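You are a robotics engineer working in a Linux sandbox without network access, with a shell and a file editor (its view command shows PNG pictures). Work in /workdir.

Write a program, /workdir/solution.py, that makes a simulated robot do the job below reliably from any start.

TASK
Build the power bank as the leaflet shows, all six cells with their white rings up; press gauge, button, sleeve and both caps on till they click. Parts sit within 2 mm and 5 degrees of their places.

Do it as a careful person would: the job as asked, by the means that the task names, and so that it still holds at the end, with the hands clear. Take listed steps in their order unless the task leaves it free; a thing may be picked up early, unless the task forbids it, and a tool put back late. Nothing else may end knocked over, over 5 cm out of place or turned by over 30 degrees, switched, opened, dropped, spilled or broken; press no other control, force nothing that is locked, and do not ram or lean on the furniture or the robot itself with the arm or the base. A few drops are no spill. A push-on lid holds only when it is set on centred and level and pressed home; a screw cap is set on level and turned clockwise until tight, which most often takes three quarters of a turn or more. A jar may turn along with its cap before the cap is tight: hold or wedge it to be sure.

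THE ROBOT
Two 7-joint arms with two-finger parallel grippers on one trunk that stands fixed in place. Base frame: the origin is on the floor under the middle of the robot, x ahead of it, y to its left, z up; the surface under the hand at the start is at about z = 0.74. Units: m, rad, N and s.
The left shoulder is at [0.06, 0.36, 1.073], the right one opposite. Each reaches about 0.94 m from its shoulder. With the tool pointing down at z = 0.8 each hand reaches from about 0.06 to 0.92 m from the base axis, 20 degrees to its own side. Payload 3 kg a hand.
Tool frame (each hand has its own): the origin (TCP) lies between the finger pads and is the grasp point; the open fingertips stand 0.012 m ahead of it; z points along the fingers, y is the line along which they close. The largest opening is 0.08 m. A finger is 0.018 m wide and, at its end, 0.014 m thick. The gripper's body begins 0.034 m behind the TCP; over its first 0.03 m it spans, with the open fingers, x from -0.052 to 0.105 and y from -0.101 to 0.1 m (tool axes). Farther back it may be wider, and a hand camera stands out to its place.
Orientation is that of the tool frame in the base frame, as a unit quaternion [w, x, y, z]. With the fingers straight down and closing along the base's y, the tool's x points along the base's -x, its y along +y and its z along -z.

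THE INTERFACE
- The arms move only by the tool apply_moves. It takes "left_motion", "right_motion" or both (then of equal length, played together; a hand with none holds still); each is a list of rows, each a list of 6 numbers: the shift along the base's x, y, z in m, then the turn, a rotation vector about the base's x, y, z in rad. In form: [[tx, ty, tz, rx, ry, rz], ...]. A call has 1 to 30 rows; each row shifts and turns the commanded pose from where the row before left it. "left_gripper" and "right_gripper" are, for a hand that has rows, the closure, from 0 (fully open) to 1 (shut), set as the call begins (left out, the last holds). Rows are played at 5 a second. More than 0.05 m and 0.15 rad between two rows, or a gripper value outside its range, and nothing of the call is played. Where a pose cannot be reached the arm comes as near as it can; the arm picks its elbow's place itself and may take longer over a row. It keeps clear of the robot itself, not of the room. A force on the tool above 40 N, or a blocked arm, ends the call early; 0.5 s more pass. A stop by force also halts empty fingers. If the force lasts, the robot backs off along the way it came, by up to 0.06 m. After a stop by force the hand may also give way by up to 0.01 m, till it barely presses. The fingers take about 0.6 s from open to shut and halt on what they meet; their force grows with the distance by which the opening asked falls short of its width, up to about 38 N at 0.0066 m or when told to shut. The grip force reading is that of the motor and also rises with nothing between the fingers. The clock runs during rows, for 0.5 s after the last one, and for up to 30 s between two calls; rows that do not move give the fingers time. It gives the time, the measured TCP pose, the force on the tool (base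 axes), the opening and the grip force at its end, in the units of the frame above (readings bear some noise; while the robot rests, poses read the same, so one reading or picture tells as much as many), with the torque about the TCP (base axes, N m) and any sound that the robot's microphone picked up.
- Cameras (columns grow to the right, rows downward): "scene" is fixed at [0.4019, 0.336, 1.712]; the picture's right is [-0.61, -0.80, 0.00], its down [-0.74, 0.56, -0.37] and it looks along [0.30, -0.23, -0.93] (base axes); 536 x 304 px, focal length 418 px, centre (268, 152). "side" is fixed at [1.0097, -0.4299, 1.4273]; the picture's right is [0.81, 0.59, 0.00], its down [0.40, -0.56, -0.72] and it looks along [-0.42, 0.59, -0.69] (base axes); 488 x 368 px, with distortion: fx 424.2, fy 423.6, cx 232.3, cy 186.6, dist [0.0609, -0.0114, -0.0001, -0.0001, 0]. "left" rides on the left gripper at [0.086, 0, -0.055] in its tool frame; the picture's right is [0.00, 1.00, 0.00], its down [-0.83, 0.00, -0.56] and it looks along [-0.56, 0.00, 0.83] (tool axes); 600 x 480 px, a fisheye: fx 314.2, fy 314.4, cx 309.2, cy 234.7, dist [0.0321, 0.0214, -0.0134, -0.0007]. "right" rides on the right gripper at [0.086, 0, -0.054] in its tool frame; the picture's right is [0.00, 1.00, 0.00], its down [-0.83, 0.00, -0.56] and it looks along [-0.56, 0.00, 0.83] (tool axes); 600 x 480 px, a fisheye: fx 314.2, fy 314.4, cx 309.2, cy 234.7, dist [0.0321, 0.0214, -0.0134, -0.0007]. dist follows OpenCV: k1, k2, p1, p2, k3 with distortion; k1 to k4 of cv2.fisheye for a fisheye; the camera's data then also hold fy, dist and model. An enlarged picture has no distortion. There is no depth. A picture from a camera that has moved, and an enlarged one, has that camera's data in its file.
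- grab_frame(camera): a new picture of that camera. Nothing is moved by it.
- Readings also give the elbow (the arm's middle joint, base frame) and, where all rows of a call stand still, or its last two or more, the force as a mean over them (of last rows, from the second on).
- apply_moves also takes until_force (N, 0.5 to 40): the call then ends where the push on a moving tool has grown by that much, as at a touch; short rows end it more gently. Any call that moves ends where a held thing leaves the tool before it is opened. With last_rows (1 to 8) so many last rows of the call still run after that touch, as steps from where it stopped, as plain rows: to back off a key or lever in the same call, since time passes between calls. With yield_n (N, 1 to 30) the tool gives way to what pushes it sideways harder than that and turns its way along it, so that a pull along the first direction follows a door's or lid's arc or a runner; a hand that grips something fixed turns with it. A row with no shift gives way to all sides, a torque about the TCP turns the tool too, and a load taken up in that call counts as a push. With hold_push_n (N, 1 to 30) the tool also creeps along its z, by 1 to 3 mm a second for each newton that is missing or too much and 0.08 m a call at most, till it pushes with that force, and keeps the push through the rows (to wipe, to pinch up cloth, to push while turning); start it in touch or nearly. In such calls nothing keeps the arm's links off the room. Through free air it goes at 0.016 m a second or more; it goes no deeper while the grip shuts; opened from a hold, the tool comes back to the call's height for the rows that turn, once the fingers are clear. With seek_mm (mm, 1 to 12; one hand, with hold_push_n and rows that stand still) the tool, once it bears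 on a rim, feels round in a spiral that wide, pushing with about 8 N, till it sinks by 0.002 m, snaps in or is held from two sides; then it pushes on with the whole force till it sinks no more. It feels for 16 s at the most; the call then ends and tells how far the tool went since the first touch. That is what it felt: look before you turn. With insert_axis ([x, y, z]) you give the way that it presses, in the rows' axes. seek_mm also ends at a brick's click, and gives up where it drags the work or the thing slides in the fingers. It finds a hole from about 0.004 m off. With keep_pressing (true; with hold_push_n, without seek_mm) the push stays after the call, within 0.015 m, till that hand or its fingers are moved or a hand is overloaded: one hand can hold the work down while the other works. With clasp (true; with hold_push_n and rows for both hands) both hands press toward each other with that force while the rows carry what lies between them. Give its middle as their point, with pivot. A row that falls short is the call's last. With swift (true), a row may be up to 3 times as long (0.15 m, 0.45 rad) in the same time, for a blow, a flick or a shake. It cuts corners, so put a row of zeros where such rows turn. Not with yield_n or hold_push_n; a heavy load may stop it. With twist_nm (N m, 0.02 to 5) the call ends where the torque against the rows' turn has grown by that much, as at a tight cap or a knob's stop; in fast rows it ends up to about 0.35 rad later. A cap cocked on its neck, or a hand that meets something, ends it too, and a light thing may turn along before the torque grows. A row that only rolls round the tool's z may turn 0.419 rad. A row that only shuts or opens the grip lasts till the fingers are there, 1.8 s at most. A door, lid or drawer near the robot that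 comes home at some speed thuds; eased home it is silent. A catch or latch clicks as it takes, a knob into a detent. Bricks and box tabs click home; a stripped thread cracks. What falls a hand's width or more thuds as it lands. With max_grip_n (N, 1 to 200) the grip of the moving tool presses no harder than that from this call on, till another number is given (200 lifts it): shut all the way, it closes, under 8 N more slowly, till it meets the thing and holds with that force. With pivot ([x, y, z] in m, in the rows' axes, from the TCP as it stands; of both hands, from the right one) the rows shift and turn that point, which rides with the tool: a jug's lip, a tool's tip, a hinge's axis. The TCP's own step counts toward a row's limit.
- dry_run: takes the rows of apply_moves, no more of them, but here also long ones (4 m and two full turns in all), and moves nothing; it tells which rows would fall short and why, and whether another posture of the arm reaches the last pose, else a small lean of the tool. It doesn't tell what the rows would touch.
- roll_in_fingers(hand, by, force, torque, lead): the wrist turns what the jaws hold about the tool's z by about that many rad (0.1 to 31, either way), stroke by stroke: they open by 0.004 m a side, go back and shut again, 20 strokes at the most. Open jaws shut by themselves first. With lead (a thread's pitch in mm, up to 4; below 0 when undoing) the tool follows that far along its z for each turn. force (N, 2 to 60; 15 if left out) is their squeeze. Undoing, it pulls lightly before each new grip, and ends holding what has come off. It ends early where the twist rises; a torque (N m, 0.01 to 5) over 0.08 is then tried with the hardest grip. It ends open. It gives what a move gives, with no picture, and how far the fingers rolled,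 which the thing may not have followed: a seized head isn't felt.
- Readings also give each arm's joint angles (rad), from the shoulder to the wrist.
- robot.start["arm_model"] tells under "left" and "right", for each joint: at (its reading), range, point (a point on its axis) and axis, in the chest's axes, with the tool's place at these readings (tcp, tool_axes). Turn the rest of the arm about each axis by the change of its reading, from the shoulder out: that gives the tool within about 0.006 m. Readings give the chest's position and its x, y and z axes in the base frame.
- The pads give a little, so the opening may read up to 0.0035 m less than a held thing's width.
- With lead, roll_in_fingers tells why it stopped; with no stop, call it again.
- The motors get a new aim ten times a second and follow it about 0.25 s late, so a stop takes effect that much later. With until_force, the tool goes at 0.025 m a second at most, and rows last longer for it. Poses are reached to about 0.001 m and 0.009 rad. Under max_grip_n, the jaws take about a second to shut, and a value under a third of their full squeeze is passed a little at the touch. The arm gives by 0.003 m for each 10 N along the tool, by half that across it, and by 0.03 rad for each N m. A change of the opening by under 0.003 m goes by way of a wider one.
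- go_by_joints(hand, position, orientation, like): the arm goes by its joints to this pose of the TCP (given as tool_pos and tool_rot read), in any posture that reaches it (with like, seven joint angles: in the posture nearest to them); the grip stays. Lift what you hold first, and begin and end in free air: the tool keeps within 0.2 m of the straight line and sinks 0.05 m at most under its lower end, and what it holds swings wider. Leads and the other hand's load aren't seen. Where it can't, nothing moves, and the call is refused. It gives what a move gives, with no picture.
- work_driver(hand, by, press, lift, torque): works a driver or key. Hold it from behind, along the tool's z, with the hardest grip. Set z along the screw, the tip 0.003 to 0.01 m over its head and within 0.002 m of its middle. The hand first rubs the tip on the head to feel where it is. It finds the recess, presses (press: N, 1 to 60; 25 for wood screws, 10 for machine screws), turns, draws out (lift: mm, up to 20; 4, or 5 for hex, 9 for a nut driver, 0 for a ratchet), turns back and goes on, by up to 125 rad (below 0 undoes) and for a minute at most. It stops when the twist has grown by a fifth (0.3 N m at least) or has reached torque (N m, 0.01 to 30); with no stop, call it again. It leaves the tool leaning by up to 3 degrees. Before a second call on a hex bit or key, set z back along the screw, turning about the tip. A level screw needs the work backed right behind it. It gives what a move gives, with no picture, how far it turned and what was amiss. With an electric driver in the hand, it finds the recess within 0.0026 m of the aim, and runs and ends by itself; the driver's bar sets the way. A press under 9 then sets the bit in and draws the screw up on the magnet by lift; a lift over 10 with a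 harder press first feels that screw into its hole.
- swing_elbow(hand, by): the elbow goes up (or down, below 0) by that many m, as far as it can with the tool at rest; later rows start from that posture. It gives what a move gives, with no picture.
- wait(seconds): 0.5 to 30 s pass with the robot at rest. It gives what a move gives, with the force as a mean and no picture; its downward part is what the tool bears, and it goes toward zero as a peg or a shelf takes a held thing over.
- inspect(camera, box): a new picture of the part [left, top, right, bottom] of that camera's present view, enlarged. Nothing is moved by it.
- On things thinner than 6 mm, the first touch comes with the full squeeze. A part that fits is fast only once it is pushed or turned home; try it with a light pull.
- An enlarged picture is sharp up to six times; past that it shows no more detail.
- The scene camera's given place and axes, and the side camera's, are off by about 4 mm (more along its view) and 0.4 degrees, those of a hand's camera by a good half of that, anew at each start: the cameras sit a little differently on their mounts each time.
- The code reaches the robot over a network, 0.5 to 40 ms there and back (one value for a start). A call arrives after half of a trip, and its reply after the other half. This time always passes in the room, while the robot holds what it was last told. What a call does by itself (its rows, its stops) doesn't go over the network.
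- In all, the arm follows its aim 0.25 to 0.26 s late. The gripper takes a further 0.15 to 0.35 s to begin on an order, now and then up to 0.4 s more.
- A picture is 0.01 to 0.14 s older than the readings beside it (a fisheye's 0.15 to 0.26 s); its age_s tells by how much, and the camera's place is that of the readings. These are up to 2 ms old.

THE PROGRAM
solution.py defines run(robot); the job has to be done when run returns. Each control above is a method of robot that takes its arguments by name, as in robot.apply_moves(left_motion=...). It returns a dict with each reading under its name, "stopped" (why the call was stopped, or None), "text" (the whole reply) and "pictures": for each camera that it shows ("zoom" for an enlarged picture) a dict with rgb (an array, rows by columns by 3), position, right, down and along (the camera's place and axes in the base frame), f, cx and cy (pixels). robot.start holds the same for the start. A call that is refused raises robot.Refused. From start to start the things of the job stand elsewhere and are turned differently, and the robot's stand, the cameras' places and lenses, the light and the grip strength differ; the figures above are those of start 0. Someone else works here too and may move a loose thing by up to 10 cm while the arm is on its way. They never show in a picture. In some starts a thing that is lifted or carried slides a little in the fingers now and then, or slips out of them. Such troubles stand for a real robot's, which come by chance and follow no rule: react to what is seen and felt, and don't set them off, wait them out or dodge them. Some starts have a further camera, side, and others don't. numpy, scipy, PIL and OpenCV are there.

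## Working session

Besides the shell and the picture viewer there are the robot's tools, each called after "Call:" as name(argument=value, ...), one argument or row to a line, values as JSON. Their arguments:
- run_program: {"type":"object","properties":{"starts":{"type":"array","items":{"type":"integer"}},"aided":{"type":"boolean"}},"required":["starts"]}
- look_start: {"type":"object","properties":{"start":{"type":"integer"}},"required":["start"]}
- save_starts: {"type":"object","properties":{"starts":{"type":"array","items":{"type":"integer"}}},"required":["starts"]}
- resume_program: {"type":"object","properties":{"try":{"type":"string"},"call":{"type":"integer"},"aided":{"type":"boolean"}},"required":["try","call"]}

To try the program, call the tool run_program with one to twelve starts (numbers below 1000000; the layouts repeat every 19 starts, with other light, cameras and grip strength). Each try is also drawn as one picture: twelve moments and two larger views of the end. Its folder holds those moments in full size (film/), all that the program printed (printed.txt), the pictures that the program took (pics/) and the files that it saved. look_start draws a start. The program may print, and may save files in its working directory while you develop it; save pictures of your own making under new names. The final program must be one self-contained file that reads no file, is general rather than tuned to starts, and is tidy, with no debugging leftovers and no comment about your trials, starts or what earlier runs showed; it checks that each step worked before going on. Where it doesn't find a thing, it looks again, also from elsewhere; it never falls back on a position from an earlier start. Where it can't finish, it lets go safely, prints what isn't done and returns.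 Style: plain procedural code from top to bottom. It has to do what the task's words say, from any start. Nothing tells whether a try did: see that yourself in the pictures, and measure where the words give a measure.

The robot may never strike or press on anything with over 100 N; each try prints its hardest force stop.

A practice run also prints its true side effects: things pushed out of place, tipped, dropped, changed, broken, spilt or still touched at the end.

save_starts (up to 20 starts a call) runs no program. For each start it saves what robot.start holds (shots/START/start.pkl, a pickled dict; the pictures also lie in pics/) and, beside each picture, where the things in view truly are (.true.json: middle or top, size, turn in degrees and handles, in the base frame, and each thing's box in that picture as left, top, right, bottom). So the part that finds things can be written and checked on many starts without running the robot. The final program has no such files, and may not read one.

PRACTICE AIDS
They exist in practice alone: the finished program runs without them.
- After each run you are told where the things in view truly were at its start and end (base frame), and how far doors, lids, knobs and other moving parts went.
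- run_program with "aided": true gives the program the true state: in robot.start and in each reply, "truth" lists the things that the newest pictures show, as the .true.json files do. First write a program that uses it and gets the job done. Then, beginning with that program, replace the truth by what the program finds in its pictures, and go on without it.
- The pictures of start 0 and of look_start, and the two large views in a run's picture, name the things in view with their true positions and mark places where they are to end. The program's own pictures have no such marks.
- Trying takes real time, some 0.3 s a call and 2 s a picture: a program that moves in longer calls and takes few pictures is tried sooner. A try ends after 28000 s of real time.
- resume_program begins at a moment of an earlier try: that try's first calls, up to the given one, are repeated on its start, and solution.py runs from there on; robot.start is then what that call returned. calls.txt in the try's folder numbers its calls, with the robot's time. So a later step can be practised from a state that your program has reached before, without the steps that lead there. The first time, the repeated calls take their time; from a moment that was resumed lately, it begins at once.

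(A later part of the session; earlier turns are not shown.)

View /workdir/pics/m.png

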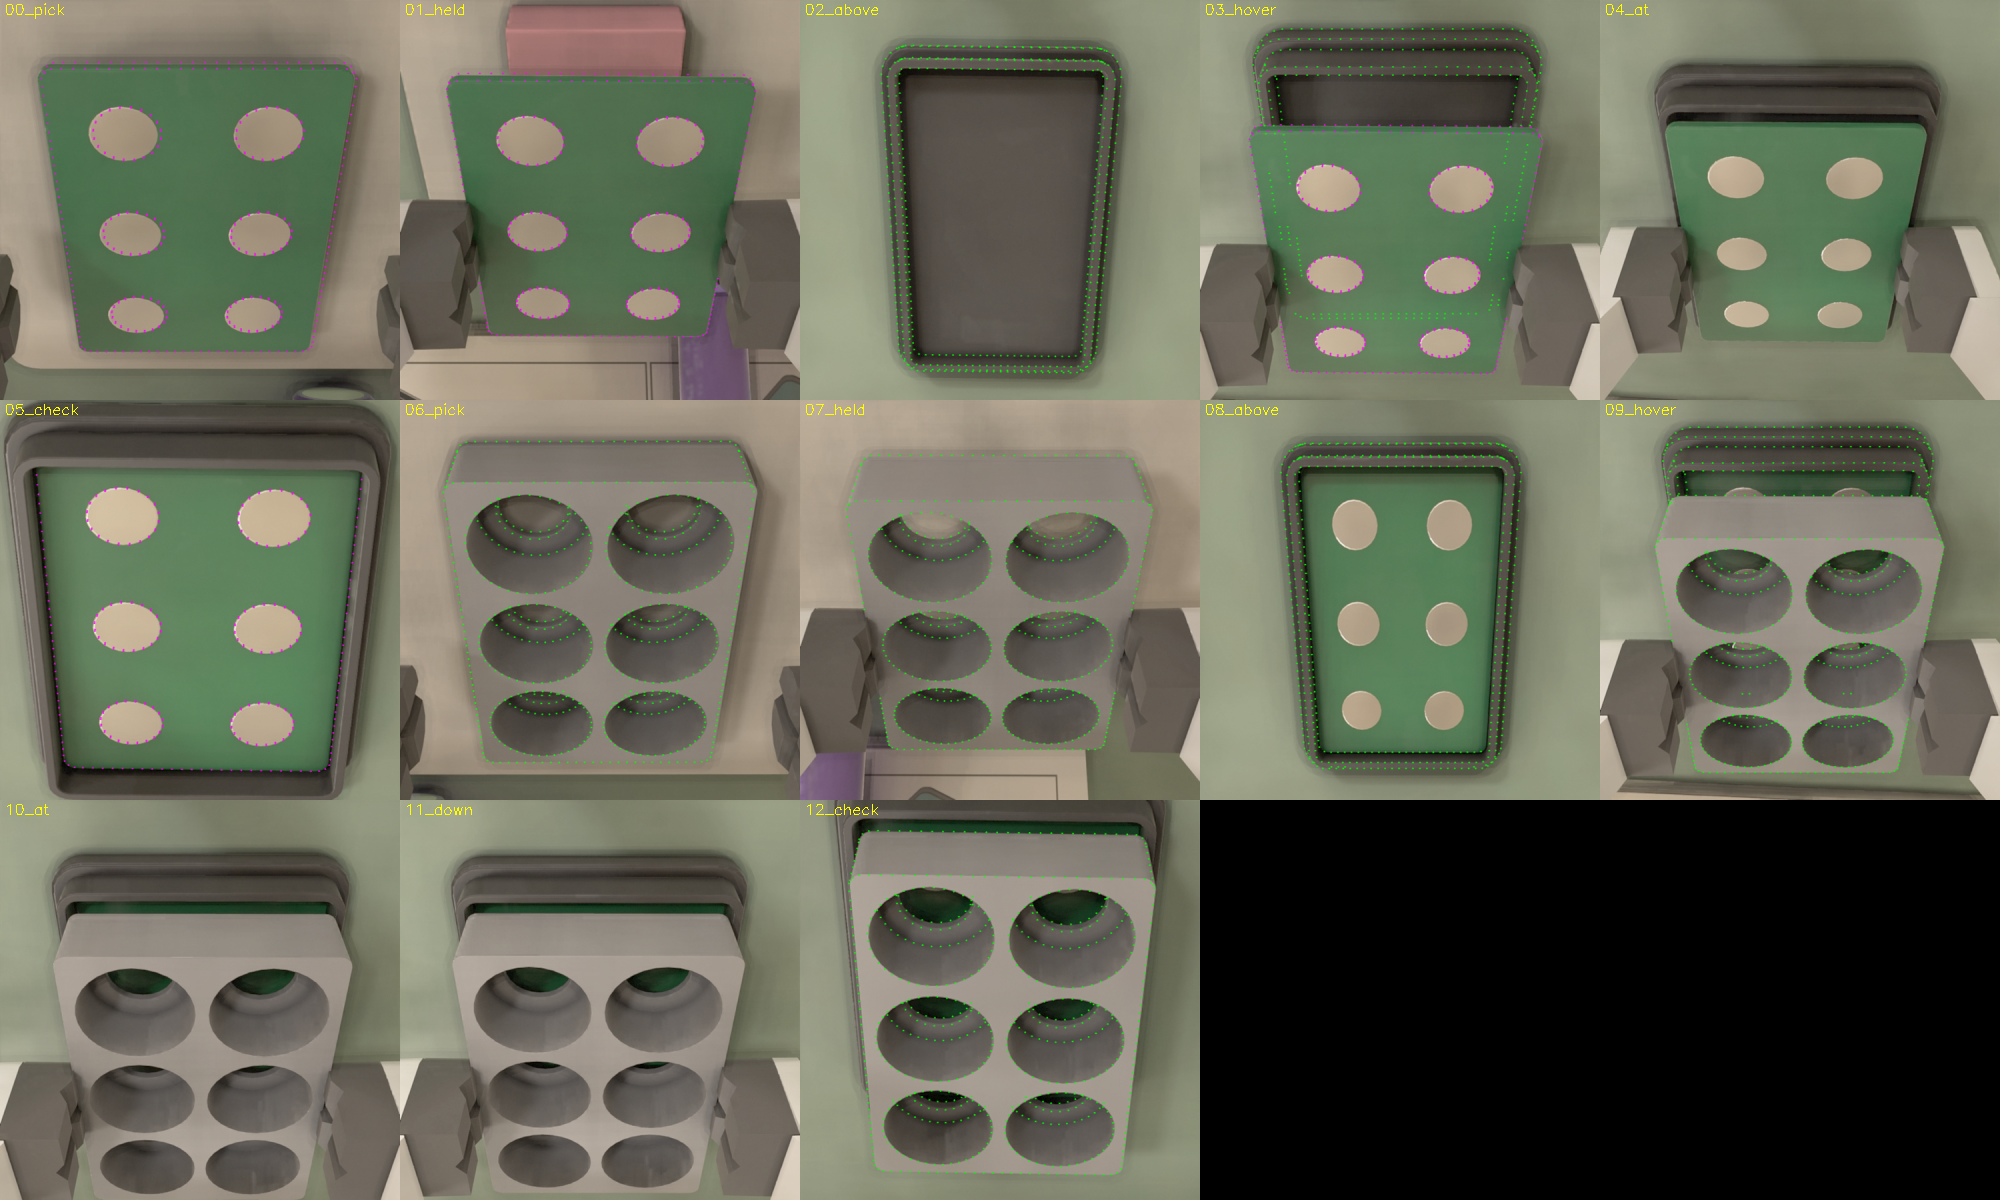

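```bash
cd /workdir && cat build.sh && wc -l src/*.py dev/*.py && cat src/p1_geometry.py src/p2_shapes.py
```

```text
#!/bin/sh
cd /workdir; cat src/p*.py "$@" > solution.py; python3 -m py_compile solution.py
   98 src/p1_geometry.py
  189 src/p2_shapes.py
  149 src/p3_arms.py
  166 src/p4_fit.py
   43 dev/dims.py
   17 dev/e1.py
   39 dev/e2.py
   23 dev/e3.py
   12 dev/e4.py
   26 dev/e5.py
   18 dev/e6.py
   17 dev/e7.py
   15 dev/e8.py
   21 dev/hooks.py
   14 dev/lib.py
   18 dev/m1.py
   32 dev/m2.py
   78 dev/meas.py
   14 dev/mont.py
   18 dev/t1.py
    7 dev/t2.py
   23 dev/t3.py
    6 dev/t4.py
   19 dev/t5.py
   39 dev/t6.py
    7 dev/t7.py
    6 dev/v1.py
   12 dev/v2.py
   58 dev/x1.py
   57 dev/xlib.py
 1241 total
"""Builds the power bank of the leaflet with the two arms and their hand cameras.

Lengths are in metres, except in the tables of shapes, which are in millimetres.
Poses are 4 x 4 matrices in the base frame. A part's own frame has its origin in the
middle of its underside, x across it, y along it and z up.
"""
import cv2
import numpy as np
from scipy.optimize import least_squares
from scipy.spatial.transform import Rotation

MM = 0.001
TABLE_Z = 0.74
HANDS = ("left", "right")
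UP = np.array([0.0, 0.0, 1.0])
DOWN = np.diag([-1.0, 1.0, -1.0])
RANDOM = np.random.default_rng(1)

STATE = {}


class Trouble(Exception):
    """A step didn't work; the caller may look again and repeat it."""


# ---------------------------------------------------------------- poses

def turn(vector):
    return Rotation.from_rotvec(vector).as_matrix()


def yawed(angle):
    c, s = np.cos(angle), np.sin(angle)
    return np.array([[c, -s, 0.0], [s, c, 0.0], [0.0, 0.0, 1.0]])


def rotvec(matrix):
    return Rotation.from_matrix(matrix).as_rotvec()


def pose(position=(0, 0, 0), rotation=np.eye(3)):
    result = np.eye(4)
    result[:3, :3] = rotation
    result[:3, 3] = position
    return result


def inverse(frame):
    return pose(-frame[:3, 3] @ frame[:3, :3], frame[:3, :3].T)


def into(frame, points):
    """Points of the base frame, given in that frame."""
    return (points - frame[:3, 3]) @ frame[:3, :3]


def out_of(frame, points):
    """Points of that frame, given in the base frame."""
    return points @ frame[:3, :3].T + frame[:3, 3]


def shifted(frame, offset):
    return pose(frame[:3, 3] + offset, frame[:3, :3])


def norm(vectors):
    return np.linalg.norm(vectors, axis=-1)


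def unit(vectors):
    return vectors / np.maximum(norm(vectors), 1e-12)[..., None]


def wrapped(angle):
    return (angle + np.pi) % (2 * np.pi) - np.pi


def swing(start, end):
    """The shortest rotation, as a vector, that takes one direction into another."""
    axis = np.cross(start, end)
    if norm(axis) < 1e-9:
        axis = np.cross(start, [0.6, 0.8, 0.0]) * 1e-9
    return unit(axis) * np.arctan2(norm(axis), start @ end)


def tilt_of(frame):
    return np.arccos(np.clip(frame[2, 2], -1, 1))


def yaw_of(frame):
    level = turn(swing(frame[:3, 2], UP)) @ frame[:3, :3]
    return np.arctan2(level[1, 0], level[0, 0])


def grid(*axes):
    return np.stack(np.meshgrid(*axes, indexing="ij"), -1).reshape(-1, len(axes))




# ---------------------------------------------------------------- the shapes of the parts

def slab(width, length, radius, bottom, top, colour, at=(0, 0)):
    """A prism with rounded corners. One without a colour is cut out of those before it."""
    return (*at, width, length, radius, bottom, top, colour)


def disc(diameter, bottom, top, colour, at=(0, 0)):
    return slab(diameter, diameter, diameter / 2, bottom, top, colour, at)


CELL_PLACES = grid([-10.5, 10.5], [-21.0, 0.0, 21.0])
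PIN_PLACES = grid([0.0], [-10.5, 10.5])
SWITCH_PLACE, PORT_PLACE = (0, -23), (0, 23)

SLABS = {
    "foot": [slab(52.2, 73.2, 6, 0, 4, "black"), slab(48, 69, 4, 4, 10, "black"), slab(44.7, 65.7, 2.3, 3, 10, None)],
    "green": [slab(44, 65, 2.2, 0, 1.6, "green")] + [disc(10, 1.6, 1.9, "metal", at) for at in CELL_PLACES],
    "grey": [slab(44, 65, 2.2, 0, 11.6, "grey")] + [disc(18.8, 2, 11.6, None, at) for at in CELL_PLACES]
            + [disc(12, 0, 2, None, at) for at in CELL_PLACES],
    "cell": [disc(18, 0, 65, "purple"), disc(15, 64.5, 65, "white")],
    "red": [slab(44, 65, 2.2, 0, 9.6, "red")] + [disc(18.8, 0, 8, None, at) for at in CELL_PLACES]
           + [disc(12, 8, 9.6, None, at) for at in CELL_PLACES] + [disc(2.9, 9.6, 15.2, "red", at) for at in PIN_PLACES],
    "yellow": [slab(43, 64, 2.2, 0, 1.1, "yellow")] + [slab(8, 54, 0, 1.1, 1.2, "metal", (x, 0)) for x in (-10.5, 10.5)]
              + [disc(3.8, 0, 1.1, None, at) for at in PIN_PLACES],
    "blue": [slab(43, 64, 2.2, 0, 1.6, "blue"), slab(29.1, 15.1, 0, 1.6, 4.8, "blue"), slab(26.7, 12.7, 0, 1.6, 4.8, None),
             slab(15.4, 8, 0, 1.6, 12.7, "metal", PORT_PLACE), slab(12.8, 5.4, 0, 1.6, 12.7, None, PORT_PLACE),
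             slab(6, 6, 0, 1.6, 4.6, "metal", SWITCH_PLACE), disc(3.4, 4.6, 6, "black", SWITCH_PLACE),
             slab(7, 7, 0, 1.6, 5.1, "black", (-14, -23))] + [disc(3.8, 0, 1.6, None, at) for at in PIN_PLACES],
    "gauge": [slab(26, 12, 0.5, 0, 10, "white"), slab(25, 11, 0, 9.8, 10, "black")]
             + [slab(3.6, 5, 0, 9.8, 10, "metal", (x, 0)) for x in (-8.1, -2.7, 2.7, 8.1)],
    "button": [slab(9.9, 9.9, 2.9, 0, 4, "orange"), disc(9.9, 4, 10, "orange"), disc(8.6, 10, 10.6, "orange")],
    "sleeve": [slab(52.3, 73.3, 6.2, 0, 80, "teal"), slab(48.75, 69.85, 3.8, 0, 80, None)],
    "top cap": [slab(48, 69, 4, 0, 4, "black"), slab(52.2, 73.2, 6, 4, 7, "black"), disc(11.4, 0, 7, None, SWITCH_PLACE),
                slab(27.4, 13.4, 1, 0, 7, None), slab(16.7, 9.3, 1, 0, 7, None, PORT_PLACE)],
    "dust cap": [slab(12, 4.6, 0.5, 0, 7, "white"), slab(18.9, 12.6, 2.7, 7, 9, "white"),
                 slab(11.9, 4, 1.3, 9, 17.5, "white")],
}
COLOURS = ["air", "black", "green", "metal", "grey", "purple", "white", "red", "yellow", "blue", "orange",
           "teal", "pink", "table"]
SHAPES = {}
FINGER_EDGES = [[(8.85, 9.37, -5.82), (8.73, 9.34, 8.08)], [(8.85, 1, -5.82), (8.85, 8, -5.82)],
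                [(-8.54, 1, -5.97), (-8.54, 8, -5.97)], [(8.85, 7.95, -6.21), (-8.75, 7.81, -6.37)],
                [(8.31, 1, 9.67), (8.31, 9, 9.67)]]


def outline(piece, spacing):
    """Points round a slab, with the outward normal at each."""
    x, y, width, length, radius = piece[:5]
    corners = np.array([(1, 1), (-1, 1), (-1, -1), (1, -1)]) * [width / 2 - radius, length / 2 - radius]
    points, normals = [], []
    for quarter in range(4):
        count = int(round(radius * np.pi / 2 / spacing + (0.5 if radius > 1 else 0)))
        angles = (quarter + (np.arange(count) + 0.5) / max(count, 1)) * np.pi / 2
        side = corners[(quarter + 1) % 4] - corners[quarter]
        steps = int(round(norm(side) / spacing))
        angles = np.r_[angles, np.full(steps, (quarter + 1) * np.pi / 2)]
        along = np.r_[np.zeros(count), (np.arange(steps) + 0.5) / max(steps, 1)]
        normals.append(np.c_[np.cos(angles), np.sin(angles)])
        points.append(corners[quarter] + radius * normals[-1] + along[:, None] * side)
    return np.vstack(points) + [x, y], np.vstack(normals)


def stuff(shape, points):
    """The number of the colour of what lies at these points of a shape's own frame; 0 for air."""
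    layers = shape["layers"]
    column = np.clip(((points[..., 0] + shape["half"][0]) / shape["pitch"] + 1).astype(int), 0, layers.shape[1] - 1)
    row = np.clip(((points[..., 1] + shape["half"][1]) / shape["pitch"] + 1).astype(int), 0, layers.shape[2] - 1)
    return layers[np.searchsorted(shape["levels"], points[..., 2]), column, row]


def build_layers(pieces):
    sizes = np.array([piece[:7] for piece in pieces], float)
    half = (np.abs(sizes[:, :2]) + sizes[:, 2:4] / 2).max(0)
    levels, pitch = np.unique(sizes[:, 5:7]), max(0.1, half.max() / 400)
    xs, ys = [(np.arange(int(2 * side / pitch) + 4) - 0.5) * pitch - side for side in half]
    layers = np.zeros((len(levels) + 1, len(xs), len(ys)), np.uint8)
    for x, y, width, length, radius, bottom, top, colour in pieces:
        beyond_x = np.maximum(np.abs(xs - x) - width / 2 + radius, 0)[:, None]
        beyond_y = np.maximum(np.abs(ys - y) - length / 2 + radius, 0)[None]
        within = np.hypot(beyond_x, beyond_y) <= radius
        for layer in layers[np.searchsorted(levels, bottom) + 1:np.searchsorted(levels, top) + 1]:
            layer[within] = COLOURS.index(colour or "air")
    return {"layers": layers, "levels": levels * MM, "pitch": pitch * MM, "half": half * MM, "height": levels[-1] * MM}


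def build_rims(shape, pieces, spacing):
    """Points on the level edges: their places, their directions, and the way into the air from each.

    A direction is the longer the better its kind of edge can be seen.
    """
    rims = []
    for piece in pieces:
        points, normals = outline(piece, spacing)
        for z in piece[5:7]:
            place = np.c_[points, np.full(len(points), z)] * MM
            ways = np.array([np.c_[normals * out, np.full(len(points), up)] for out in (-1, 1) for up in (-1, 1)])
            around = stuff(shape, place + ways * [2 * shape["pitch"], 2 * shape["pitch"], 0.05 * MM])
            level = (around[0] == around[2]) & (around[1] == around[3])
            upright = (around[0] == around[1]) & (around[2] == around[3])
            airy = around == 0
            keep = airy.any(0) & ~level & ~upright
            plain = (airy.sum(0) == 1) & ((around == around.max(0)) | airy).all(0)
            trust = np.where(plain, 0.15, np.where(airy[1] & airy[3], 1.0, 0.4))[:, None]
            rims.append(np.stack([place, trust * np.c_[-normals[:, 1], normals[:, 0], np.zeros(len(points))],
                                  unit((ways * airy[..., None]).sum(0))], 1)[keep])
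    return np.vstack(rims)


def build_skin(shape, pieces, spacing):
    """Points spread over the faces: their places, their normals and their colours."""
    xs, ys = [np.linspace(-side, side, 2 * max(2, int(2 * side / spacing)) + 1)[1::2] for side in shape["half"] / MM]
    places = [grid(xs, ys, shape["levels"] / MM)]
    normals = [np.tile(UP, (len(places[0]), 1))]
    for piece in pieces:
        points, ways = outline(piece, spacing)
        for z in np.linspace(*piece[5:7], 2 * round((piece[6] - piece[5]) / spacing + 0.2) + 1)[1::2]:
            places.append(np.c_[points, np.full(len(points), z)])
            normals.append(np.c_[ways, np.zeros(len(points))])
    places, normals = np.vstack(places) * MM, np.vstack(normals)
    step = normals * [2 * shape["pitch"], 2 * shape["pitch"], 0.05 * MM]
    behind, ahead = stuff(shape, places - step), stuff(shape, places + step)
    keep = (behind == 0) != (ahead == 0)
    return places[keep], (normals * np.where(ahead == 0, 1, -1)[:, None])[keep], np.maximum(behind, ahead)[keep]


def build_posts(pieces, spacing):
    """The rounded upright corners, which show as edges where the line of sight grazes them."""
    posts = []
    for x, y, width, length, radius, bottom, top, colour in pieces:
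        heights = np.linspace(bottom, top, 2 * int((top - bottom) / spacing) + 1)[1::2]
        quarters = [(0, 0)] if width == length == 2 * radius else [(1, 1), (-1, 1), (-1, -1), (1, -1)]
        if colour and top - bottom > 2.5:
            posts += [[(x + a * (width / 2 - radius)) * MM, (y + b * (length / 2 - radius)) * MM, z * MM,
                       radius * MM, a, b, side] for a, b in quarters for z in heights for side in (-1, 1)]
    return np.array(posts).reshape(-1, 7)


def build_shape(pieces):
    shape = build_layers(pieces)
    spacing = max(shape["half"].max() * 2, shape["height"]) / MM / 40
    shape["rims"] = build_rims(shape, pieces, spacing)
    shape["posts"] = build_posts(pieces, spacing)
    shape["skin"], shape["normals"], shape["colours"] = build_skin(shape, pieces, min(2.5 * spacing, 7))
    shape["cloud"] = np.vstack([build_rims(shape, pieces, 3)[:, 0], shape["skin"]])
    shape["corners"] = grid([-1, 1], [-1, 1], [0, 1]) * [*shape["half"], shape["height"]]
    shape["middle"] = shape["corners"].mean(0)
    shape["radius"] = norm(shape["corners"][0] - shape["middle"])
    return shape


def new_thing(name, frame, pieces=None):
    if pieces is None and name not in SHAPES:
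        SHAPES[name] = build_shape(SLABS[name])
    return {"name": name, "pose": frame, "shape": SHAPES[name] if pieces is None else build_shape(pieces)}


def middle(thing):
    return out_of(thing["pose"], thing["shape"]["middle"])


def corners(thing):
    return out_of(thing["pose"], thing["shape"]["corners"])


def cloud(thing):
    return out_of(thing["pose"], thing["shape"]["cloud"])


def gripper_boxes(gap):
    """The gripper as boxes in the tool frame, each as its low and its high corner; y counts both ways."""
    side = gap / 2 / MM
    return MM * np.array([[(-9, side, -8), (9, side + 14, 12)], [(-10.5, side, -20), (10.5, side + 20, -8)],
                          [(-10.5, side, -36), (10.5, side + 26, -20)], [(-24, -1, -42), (24, 102, -34)],
                          [(-33, -1, -110), (33, 103, -42)], [(-54, -1, -90), (-24, 18, -44)],
                          [(24, -1, -110), (112, 18, -46)], [(-48, -1, -260), (48, 48, -90)]])


def box_distance(boxes, points):
    """How far points of the tool frame lie outside the nearest of these boxes; below zero within one."""
    x, y, z = points[..., 0], np.abs(points[..., 1]), points[..., 2]
    nearest = np.full(x.shape, np.inf)
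    for low, high in boxes:
        beyond = np.maximum(np.maximum(np.maximum(low[0] - x, x - high[0]), np.maximum(low[1] - y, y - high[1])),
                            np.maximum(low[2] - z, z - high[2]))
        nearest = np.minimum(nearest, beyond)
    return nearest
```

```bash
cd /workdir && cat src/p3_arms.py src/p4_fit.py
```

```text
# ---------------------------------------------------------------- the arms

SHOULDER = {"left": np.array([0.06, 0.36, 1.073]), "right": np.array([0.06, -0.36, 1.073])}
SIDE = {"left": 1.0, "right": -1.0}
HOME = {hand: pose([0.40, SIDE[hand] * 0.45, 1.02], DOWN) for hand in HANDS}
UPPER_ARM, FOREARM = 0.3266, 0.3928
STILL = [0.0] * 6


def other(hand):
    return "right" if hand == "left" else "left"


def reading(hand, name):
    return np.array(STATE["reply"][f"{hand}_{name}"])


def tool(hand):
    w, x, y, z = reading(hand, "tool_rot")
    return pose(reading(hand, "tool_pos"), Rotation.from_quat([x, y, z, w]).as_matrix())


def arm_shape(hand, frames):
    """For tool poses: the wrist's place, the forearm's direction, and whether they are in reach."""
    along, ahead = frames[..., :3, 2], -frames[..., :3, 0]
    flange = frames[..., :3, 3] - 0.207 * along
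    wrist = flange
    for _ in range(5):
        span = wrist - SHOULDER[hand]
        distance, out = norm(span), unit(span)
        above = unit(UP - out * out[..., 2:])
        cosine = (FOREARM ** 2 + distance ** 2 - UPPER_ARM ** 2) / (2 * FOREARM * distance)
        dip = (np.arccos(np.clip(cosine, -1, 1)) + 0.2116)[..., None]
        forearm = out * np.cos(dip) - above * np.sin(dip)
        bend = np.sum(forearm * along, -1)
        across = unit(forearm - along * bend[..., None])
        wrist = flange - 0.088 * across
    roll = -SIDE[hand] * np.arctan2(np.sum(np.cross(across, ahead) * along, -1), np.sum(across * ahead, -1))
    roll = wrapped(roll + 0.785)
    distance = norm(wrist - SHOULDER[hand])
    fine = (distance < 0.714) & (distance > 0.3) & (np.abs(roll) < 2.62) & (bend < 0.97) & (bend > -0.8)
    return wrist, forearm, fine


def tool_angles(hand, frame):
    """The tool's lean from straight down, and its yaw counted the way the last joint has to turn."""
    lean = swing(-UP, frame[:3, 2])
    level = turn(-lean) @ frame[:3, :3] @ DOWN
    out = frame[:3, 3] - SHOULDER[hand]
    middle = np.arctan2(out[1], out[0]) - SIDE[hand] * 0.785
    return lean, middle + wrapped(np.arctan2(level[1, 0], level[0, 0]) - middle)


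def between(hand, start, goal, stride=0.04, twist=0.14):
    """Tool poses that lead from one pose to another, the last one included."""
    (lean0, yaw0), (lean1, yaw1) = tool_angles(hand, start), tool_angles(hand, goal)
    shift = goal[:3, 3] - start[:3, 3]
    count = int(np.ceil(max(norm(shift) / stride, (abs(yaw1 - yaw0) + norm(lean1 - lean0)) / twist, 1)))
    return [pose(start[:3, 3] + part * shift,
                 turn(lean0 + part * (lean1 - lean0)) @ yawed(yaw0 + part * (yaw1 - yaw0)) @ DOWN)
            for part in np.arange(1, count + 1) / count]


def rows_through(start, frames):
    rows = []
    for frame in frames:
        rows.append(np.r_[frame[:3, 3] - start[:3, 3], rotvec(frame[:3, :3] @ start[:3, :3].T)])
        start = frame
    return rows


def send(hand, rows, opening=None, **options):
    """Plays rows and keeps track of the pose that the arm was last told to take."""
    if opening is not None:
        options[f"{hand}_gripper"] = float(np.clip(1 - opening / 0.08, 0, 1))
    options[f"{hand}_motion"] = [[float(value) for value in row] for row in rows]
    reply = STATE["reply"] = STATE["robot"].apply_moves(**options)
    aim, now = STATE["aim"][hand], tool(hand)
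    for row in rows:
        aim = pose(aim[:3, 3] + row[:3], turn(row[3:]) @ aim[:3, :3])
    shift, twist = now[:3, 3] - aim[:3, 3], rotvec(now[:3, :3] @ aim[:3, :3].T)
    lost = reply["stopped"] or norm(shift) > 5 * MM or norm(twist) > 0.04
    weight = 1.0 if lost else 0.25
    STATE["aim"][hand] = pose(aim[:3, 3] + weight * shift, turn(weight * twist) @ aim[:3, :3])
    return reply


def move(hand, goals, stride=0.04, rest=1, opening=None, **options):
    """Goes through the poses and checks that the tool got to the last."""
    frames = [STATE["aim"][hand]]
    for goal in goals:
        frames += between(hand, frames[-1], goal, stride)
    rows = rows_through(frames[0], frames[1:]) + [STILL] * rest
    for first in range(0, len(rows), 30):
        reply = send(hand, rows[first:first + 30], opening, **options)
        opening = None
        if reply["stopped"]:
            raise Trouble(f"the {hand} arm was stopped: {reply['stopped']}")
    miss = inverse(goals[-1]) @ tool(hand)
    if norm(miss[:3, 3]) > 6 * MM or norm(rotvec(miss[:3, :3])) > 0.05:
        raise Trouble(f"the {hand} arm fell short")


# ---------------------------------------------------------------- the cameras

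def camera_frame(picture):
    axes = np.array([picture["right"], picture["down"], picture["along"]]).T
    return pose(picture["position"], Rotation.from_matrix(axes).as_matrix())


def lens_pixels(hand, frame, points):
    """Where points lie in the whole picture of a hand camera with the tool at that pose."""
    lens = STATE["lens"][hand]
    local = into(frame @ STATE["mount"][hand], points)
    radius = np.maximum(norm(local[:, :2]), 1e-9)
    angle = np.arctan2(radius, local[:, 2])
    if lens.get("model") == "fisheye":
        spread = angle * (1 + sum(k * angle ** (2 * i + 2) for i, k in enumerate(lens["dist"])))
    else:
        spread = np.tan(np.minimum(angle, 1.4))
    return [lens["cx"], lens["cy"]] + lens["f"] * local[:, :2] * (spread / radius)[:, None]


def shoot(hand, points):
    """An enlarged picture of the region of these points, or None if it is out of view."""
    pixels = lens_pixels(hand, tool(hand), points)
    size = STATE["lens"][hand]["rgb"].shape[1::-1]
    low, high = pixels.min(0), pixels.max(0)
    grow = np.maximum(100 - (high - low), 0) / 2
    low, high = np.maximum(low - grow, 0), np.minimum(high + grow, size)
    if (high - low).min() < 30:
        return None
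    box = [int(value) for value in np.r_[low, high]]
    picture = STATE["robot"].inspect(camera=hand, box=box)["pictures"]["zoom"]
    return {"rgb": picture["rgb"], "f": picture["f"], "centre": np.array([picture["cx"], picture["cy"]]),
            "hand": hand, "gap": float(reading(hand, "finger_gap")),
            "tool": camera_frame(picture) @ inverse(STATE["given_mount"][hand])}


def begin(robot):
    STATE.clear()
    STATE.update(robot=robot, reply=robot.start, aim={}, lens={}, mount={}, given_mount={})
    for hand in HANDS:
        picture = robot.start["pictures"].get(hand) or robot.grab_frame(camera=hand)["pictures"][hand]
        STATE["aim"][hand] = tool(hand)
        STATE["lens"][hand] = picture
        STATE["mount"][hand] = STATE["given_mount"][hand] = inverse(tool(hand)) @ camera_frame(picture)




# ---------------------------------------------------------------- fitting shapes to pictures

RAY_STEPS = 0.3 * MM * 1.16 ** np.arange(42)
EDGE_BINS = np.arange(-9, 10)
EDGE_KERNEL = np.exp(-0.5 * ((EDGE_BINS[2:-2, None] - np.arange(-40, 41) / 4) / 1.1) ** 2).astype(np.float32)
EDGE_MIX = np.array([[1 / 3, 1 / 3, 1 / 3], [1.2, -1.2, 0], [0.7, 0.7, -1.4]], np.float32).T
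LOOSE = np.array([10 * MM, 10 * MM, 5 * MM, 0.2, 0.2, 0.3])


def camera_of(view):
    return view["tool"] @ STATE["mount"][view["hand"]]


def pixels_of(view, points):
    local = into(camera_of(view), points)
    return view["centre"] + view["f"] * local[..., :2] / np.maximum(local[..., 2:], 1e-3)


def framed(view, pixels):
    return ((pixels > 3) & (pixels < np.array(view["rgb"].shape[1::-1]) - 4)).all(-1)


def sample(view, pixels, level=0):
    """The picture's colours at these pixels, a little above zero, from a copy halved that many times."""
    if "pyramid" not in view:
        view["pyramid"] = [cv2.GaussianBlur((view["rgb"].astype(np.uint16) + 10) * 128, (0, 0), 0.8)]
    while len(view["pyramid"]) <= level:
        view["pyramid"].append(cv2.pyrDown(view["pyramid"][-1]))
    where = (pixels / 2 ** level).astype(np.float32).reshape(len(pixels), -1, 2)
    found = cv2.remap(view["pyramid"][level], where, None, cv2.INTER_LINEAR, borderMode=cv2.BORDER_REPLICATE)
    return found.reshape(*pixels.shape[:-1], 3).astype(np.float32) / 128


def in_sight(view, points, things):
    """Which points lie within the picture, hidden neither by the things nor by the fingers."""
    camera = camera_of(view)
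    seen = framed(view, pixels_of(view, points))
    if not seen.any():
        return seen
    rays = points[seen, None] + RAY_STEPS[:, None] * unit(camera[:3, 3] - points[seen])[:, None]
    hidden = np.zeros(len(rays), bool)
    for thing in things:
        near = norm(np.cross(middle(thing) - points[seen], unit(camera[:3, 3] - points[seen]))) < thing["shape"]["radius"]
        near &= ~hidden
        hidden[near] = stuff(thing["shape"], into(thing["pose"], rays[near])).any(1)
    eye = STATE["mount"][view["hand"]][:3, 3]
    local = into(view["tool"], points[seen])
    depths = np.minimum(np.arange(1, 28) * 5 * MM, norm(local - eye)[:, None])
    rays = eye + depths[..., None] * unit(local - eye)[:, None]
    hidden |= (box_distance(gripper_boxes(view["gap"])[:4], rays) < 0.7 * MM).any(1)
    seen[seen] = ~hidden
    return seen


def finger_marks(view):
    ends = np.array(FINGER_EDGES) * MM + [0, view["gap"] / 2, 0]
    ends = np.vstack([ends, ends * [1, -1, 1]])
    marks = np.array([(start + part * (end - start), unit(end - start))
                      for start, end in ends for part in np.linspace(0.1, 0.9, 20)])
    return marks[framed(view, pixels_of(view, marks[:, 0]))]


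def edge_marks(thing, view, others=(), every=1):
    """The visible edge points of a thing and their directions, in its own frame."""
    if thing["name"] == "fingers":
        return finger_marks(view)
    shape = thing["shape"]
    posts = shape["posts"]
    to_eye = into(thing["pose"], camera_of(view)[:3, 3])[:2] - posts[:, :2]
    graze = np.arccos(np.minimum(posts[:, 3] / norm(to_eye), 1))
    angles = np.arctan2(to_eye[:, 1], to_eye[:, 0]) + posts[:, 6] * graze
    ways = np.c_[np.cos(angles), np.sin(angles), np.zeros(len(posts))]
    upright = np.stack([posts[:, :3] + posts[:, 3:4] * ways, np.tile(UP, (len(posts), 1)), ways], 1)
    marks = np.vstack([shape["rims"], upright[(ways[:, :2] * posts[:, 4:6] >= 0).all(1) & (graze > 0.3)]])[::every]
    lifted = out_of(thing["pose"], marks[:, 0] + 2.5 * shape["pitch"] * marks[:, 2])
    return marks[in_sight(view, lifted, [thing] + [each for each in others if each is not thing]), :2]


def edge_lines(frame, marks, view):
    """For edge marks: their places in the camera's frame, their pixels and the normals of their edges there."""
    relative = inverse(camera_of(view)) @ frame
    local, along = out_of(relative, marks[:, 0]), marks[:, 1] @ relative[:3, :3].T
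    flat = local[:, :2] / local[:, 2:]
    runs = unit(along[:, :2] - flat * along[:, 2:])
    return local, view["centre"] + view["f"] * flat, np.c_[-runs[:, 1], runs[:, 0]]


def edge_peaks(thing, marks, view, step):
    """Looks across each marked edge in steps of that length for the picture's edges.

    Gives their strengths, their places in steps, and how many steps each mark moves with the thing's pose.
    """
    local, pixels, normals = edge_lines(thing["pose"], marks, view)
    stride = np.maximum(step * view["f"] / local[:, 2], 0.6)
    level = int(np.clip(np.log2(np.median(stride) / 0.8), 0, 4))
    profile = sample(view, pixels[:, None] + EDGE_BINS[:, None] * (normals * stride[:, None])[:, None], level)
    slope = norm((profile[:, 2:] - profile[:, :-2]) / profile.mean(1, keepdims=True) @ EDGE_MIX)
    before, at, after = slope[:, :-2], slope[:, 1:-1], slope[:, 2:]
    contrast = norm(np.log(profile[:, 3:-1] / profile[:, 1:-3]) @ EDGE_MIX)
    strengths = ((at > before) & (at >= after)) * np.clip(np.sqrt(contrast) / 0.35 - 0.4, 0, 1.6)
    places = EDGE_BINS[2:-2] + np.clip(0.5 * (before - after) / np.minimum(before - 2 * at + after, -1e-6), -0.5, 0.5)
    camera = camera_of(view)
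    gradient = np.c_[normals, -np.sum(normals * local[:, :2], 1) / local[:, 2]] @ camera[:3, :3].T
    rates = np.c_[gradient, np.cross(out_of(camera, local) - middle(thing), gradient)]
    return strengths, places, norm(marks[:, 1:2]), rates * (view["f"] / local[:, 2] / stride)[:, None]


def best_change(strengths, places, trust, rates, prior, expected, tries):
    """The change of pose that lays the marks on the strongest edges, sought from several beginnings."""
    support, pull = strengths @ EDGE_KERNEL, (strengths * places) @ EDGE_KERNEL
    share, each = trust[:, 0] * min(1, 150 / trust.sum()), np.arange(len(rates))
    spread = np.linalg.cholesky(np.linalg.inv(rates.T @ rates / len(rates) + 4 * prior))
    changes = RANDOM.normal(size=(tries, 6)) * np.linspace(0, 1.6, tries)[:, None] @ spread.T
    products = (rates[:, :, None] * rates[:, None]).reshape(-1, 36)
    for _ in range(7):
        bins = np.clip(changes @ rates.T * 4 + 40.5, 0, 80).astype(int)
        found = support[each, bins]
        weights = share * found / (found + 0.5)
        certainty = (weights @ products).reshape(-1, 6, 6)
        target = (weights * pull[each, bins] / (found + 1e-9)) @ rates + prior @ expected
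        changes = np.linalg.solve(certainty + prior, target[..., None])[..., 0]
    strain = np.sum((changes - expected) @ prior * (changes - expected), 1) / 2
    best = np.argmax(found @ share - strain)
    return changes[best], float(np.minimum(found[best], 1) @ share / share.sum())


def nudge(thing, change):
    centre, rotation = middle(thing), turn(change[3:])
    thing["pose"] = pose(centre + change[:3] - rotation @ centre, rotation) @ thing["pose"]


def refine(thing, views, radii, others=(), slack=LOOSE, axes=np.eye(3), every=1, tries=40):
    """Fits the thing's pose to the pictures and gives the share of its visible edges that they confirm.

    Each radius (mm) is one round of search. The slack tells how far the pose may be off, along and about the axes.
    """
    prior = np.kron(np.eye(2), axes.T) / np.array(slack)[:, None]
    moved, score = np.zeros(6), 0.0
    for number, radius in enumerate(radii):
        if number % 2 == 0:
            sights = [(edge_marks(thing, view, others, every), view) for view in views]
            sights = [(marks, view) for marks, view in sights if len(marks) * every >= 12]
        if not sights:
            return 0.0
        peaks = [np.vstack(each) for each in
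                 zip(*[edge_peaks(thing, marks, view, radius * MM / 6) for marks, view in sights])]
        change, score = best_change(*peaks, prior.T @ prior, -moved, tries)
        nudge(thing, change)
        moved += change
    return score


def fit_mount(hand, views):
    """Corrects the camera's mount by where it sees the open fingers."""
    fingers = {"name": "fingers", "pose": np.eye(4), "shape": {"middle": np.zeros(3)}}
    views = [dict(view, tool=np.eye(4), gap=0.08) for view in views]
    score = refine(fingers, views, (7, 5, 3, 1.5, 0.7, 0.4), slack=[2.5 * MM] * 3 + [0.003] * 3, tries=150)
    STATE["mount"][hand] = inverse(fingers["pose"]) @ STATE["mount"][hand]
    return score


def calibrate(hand):
    return fit_mount(hand, [shoot(hand, out_of(tool(hand), grid([-12, 12], [34 * side, 58 * side], [-9, 14]) * MM))
                            for side in (-1, 1)])
```

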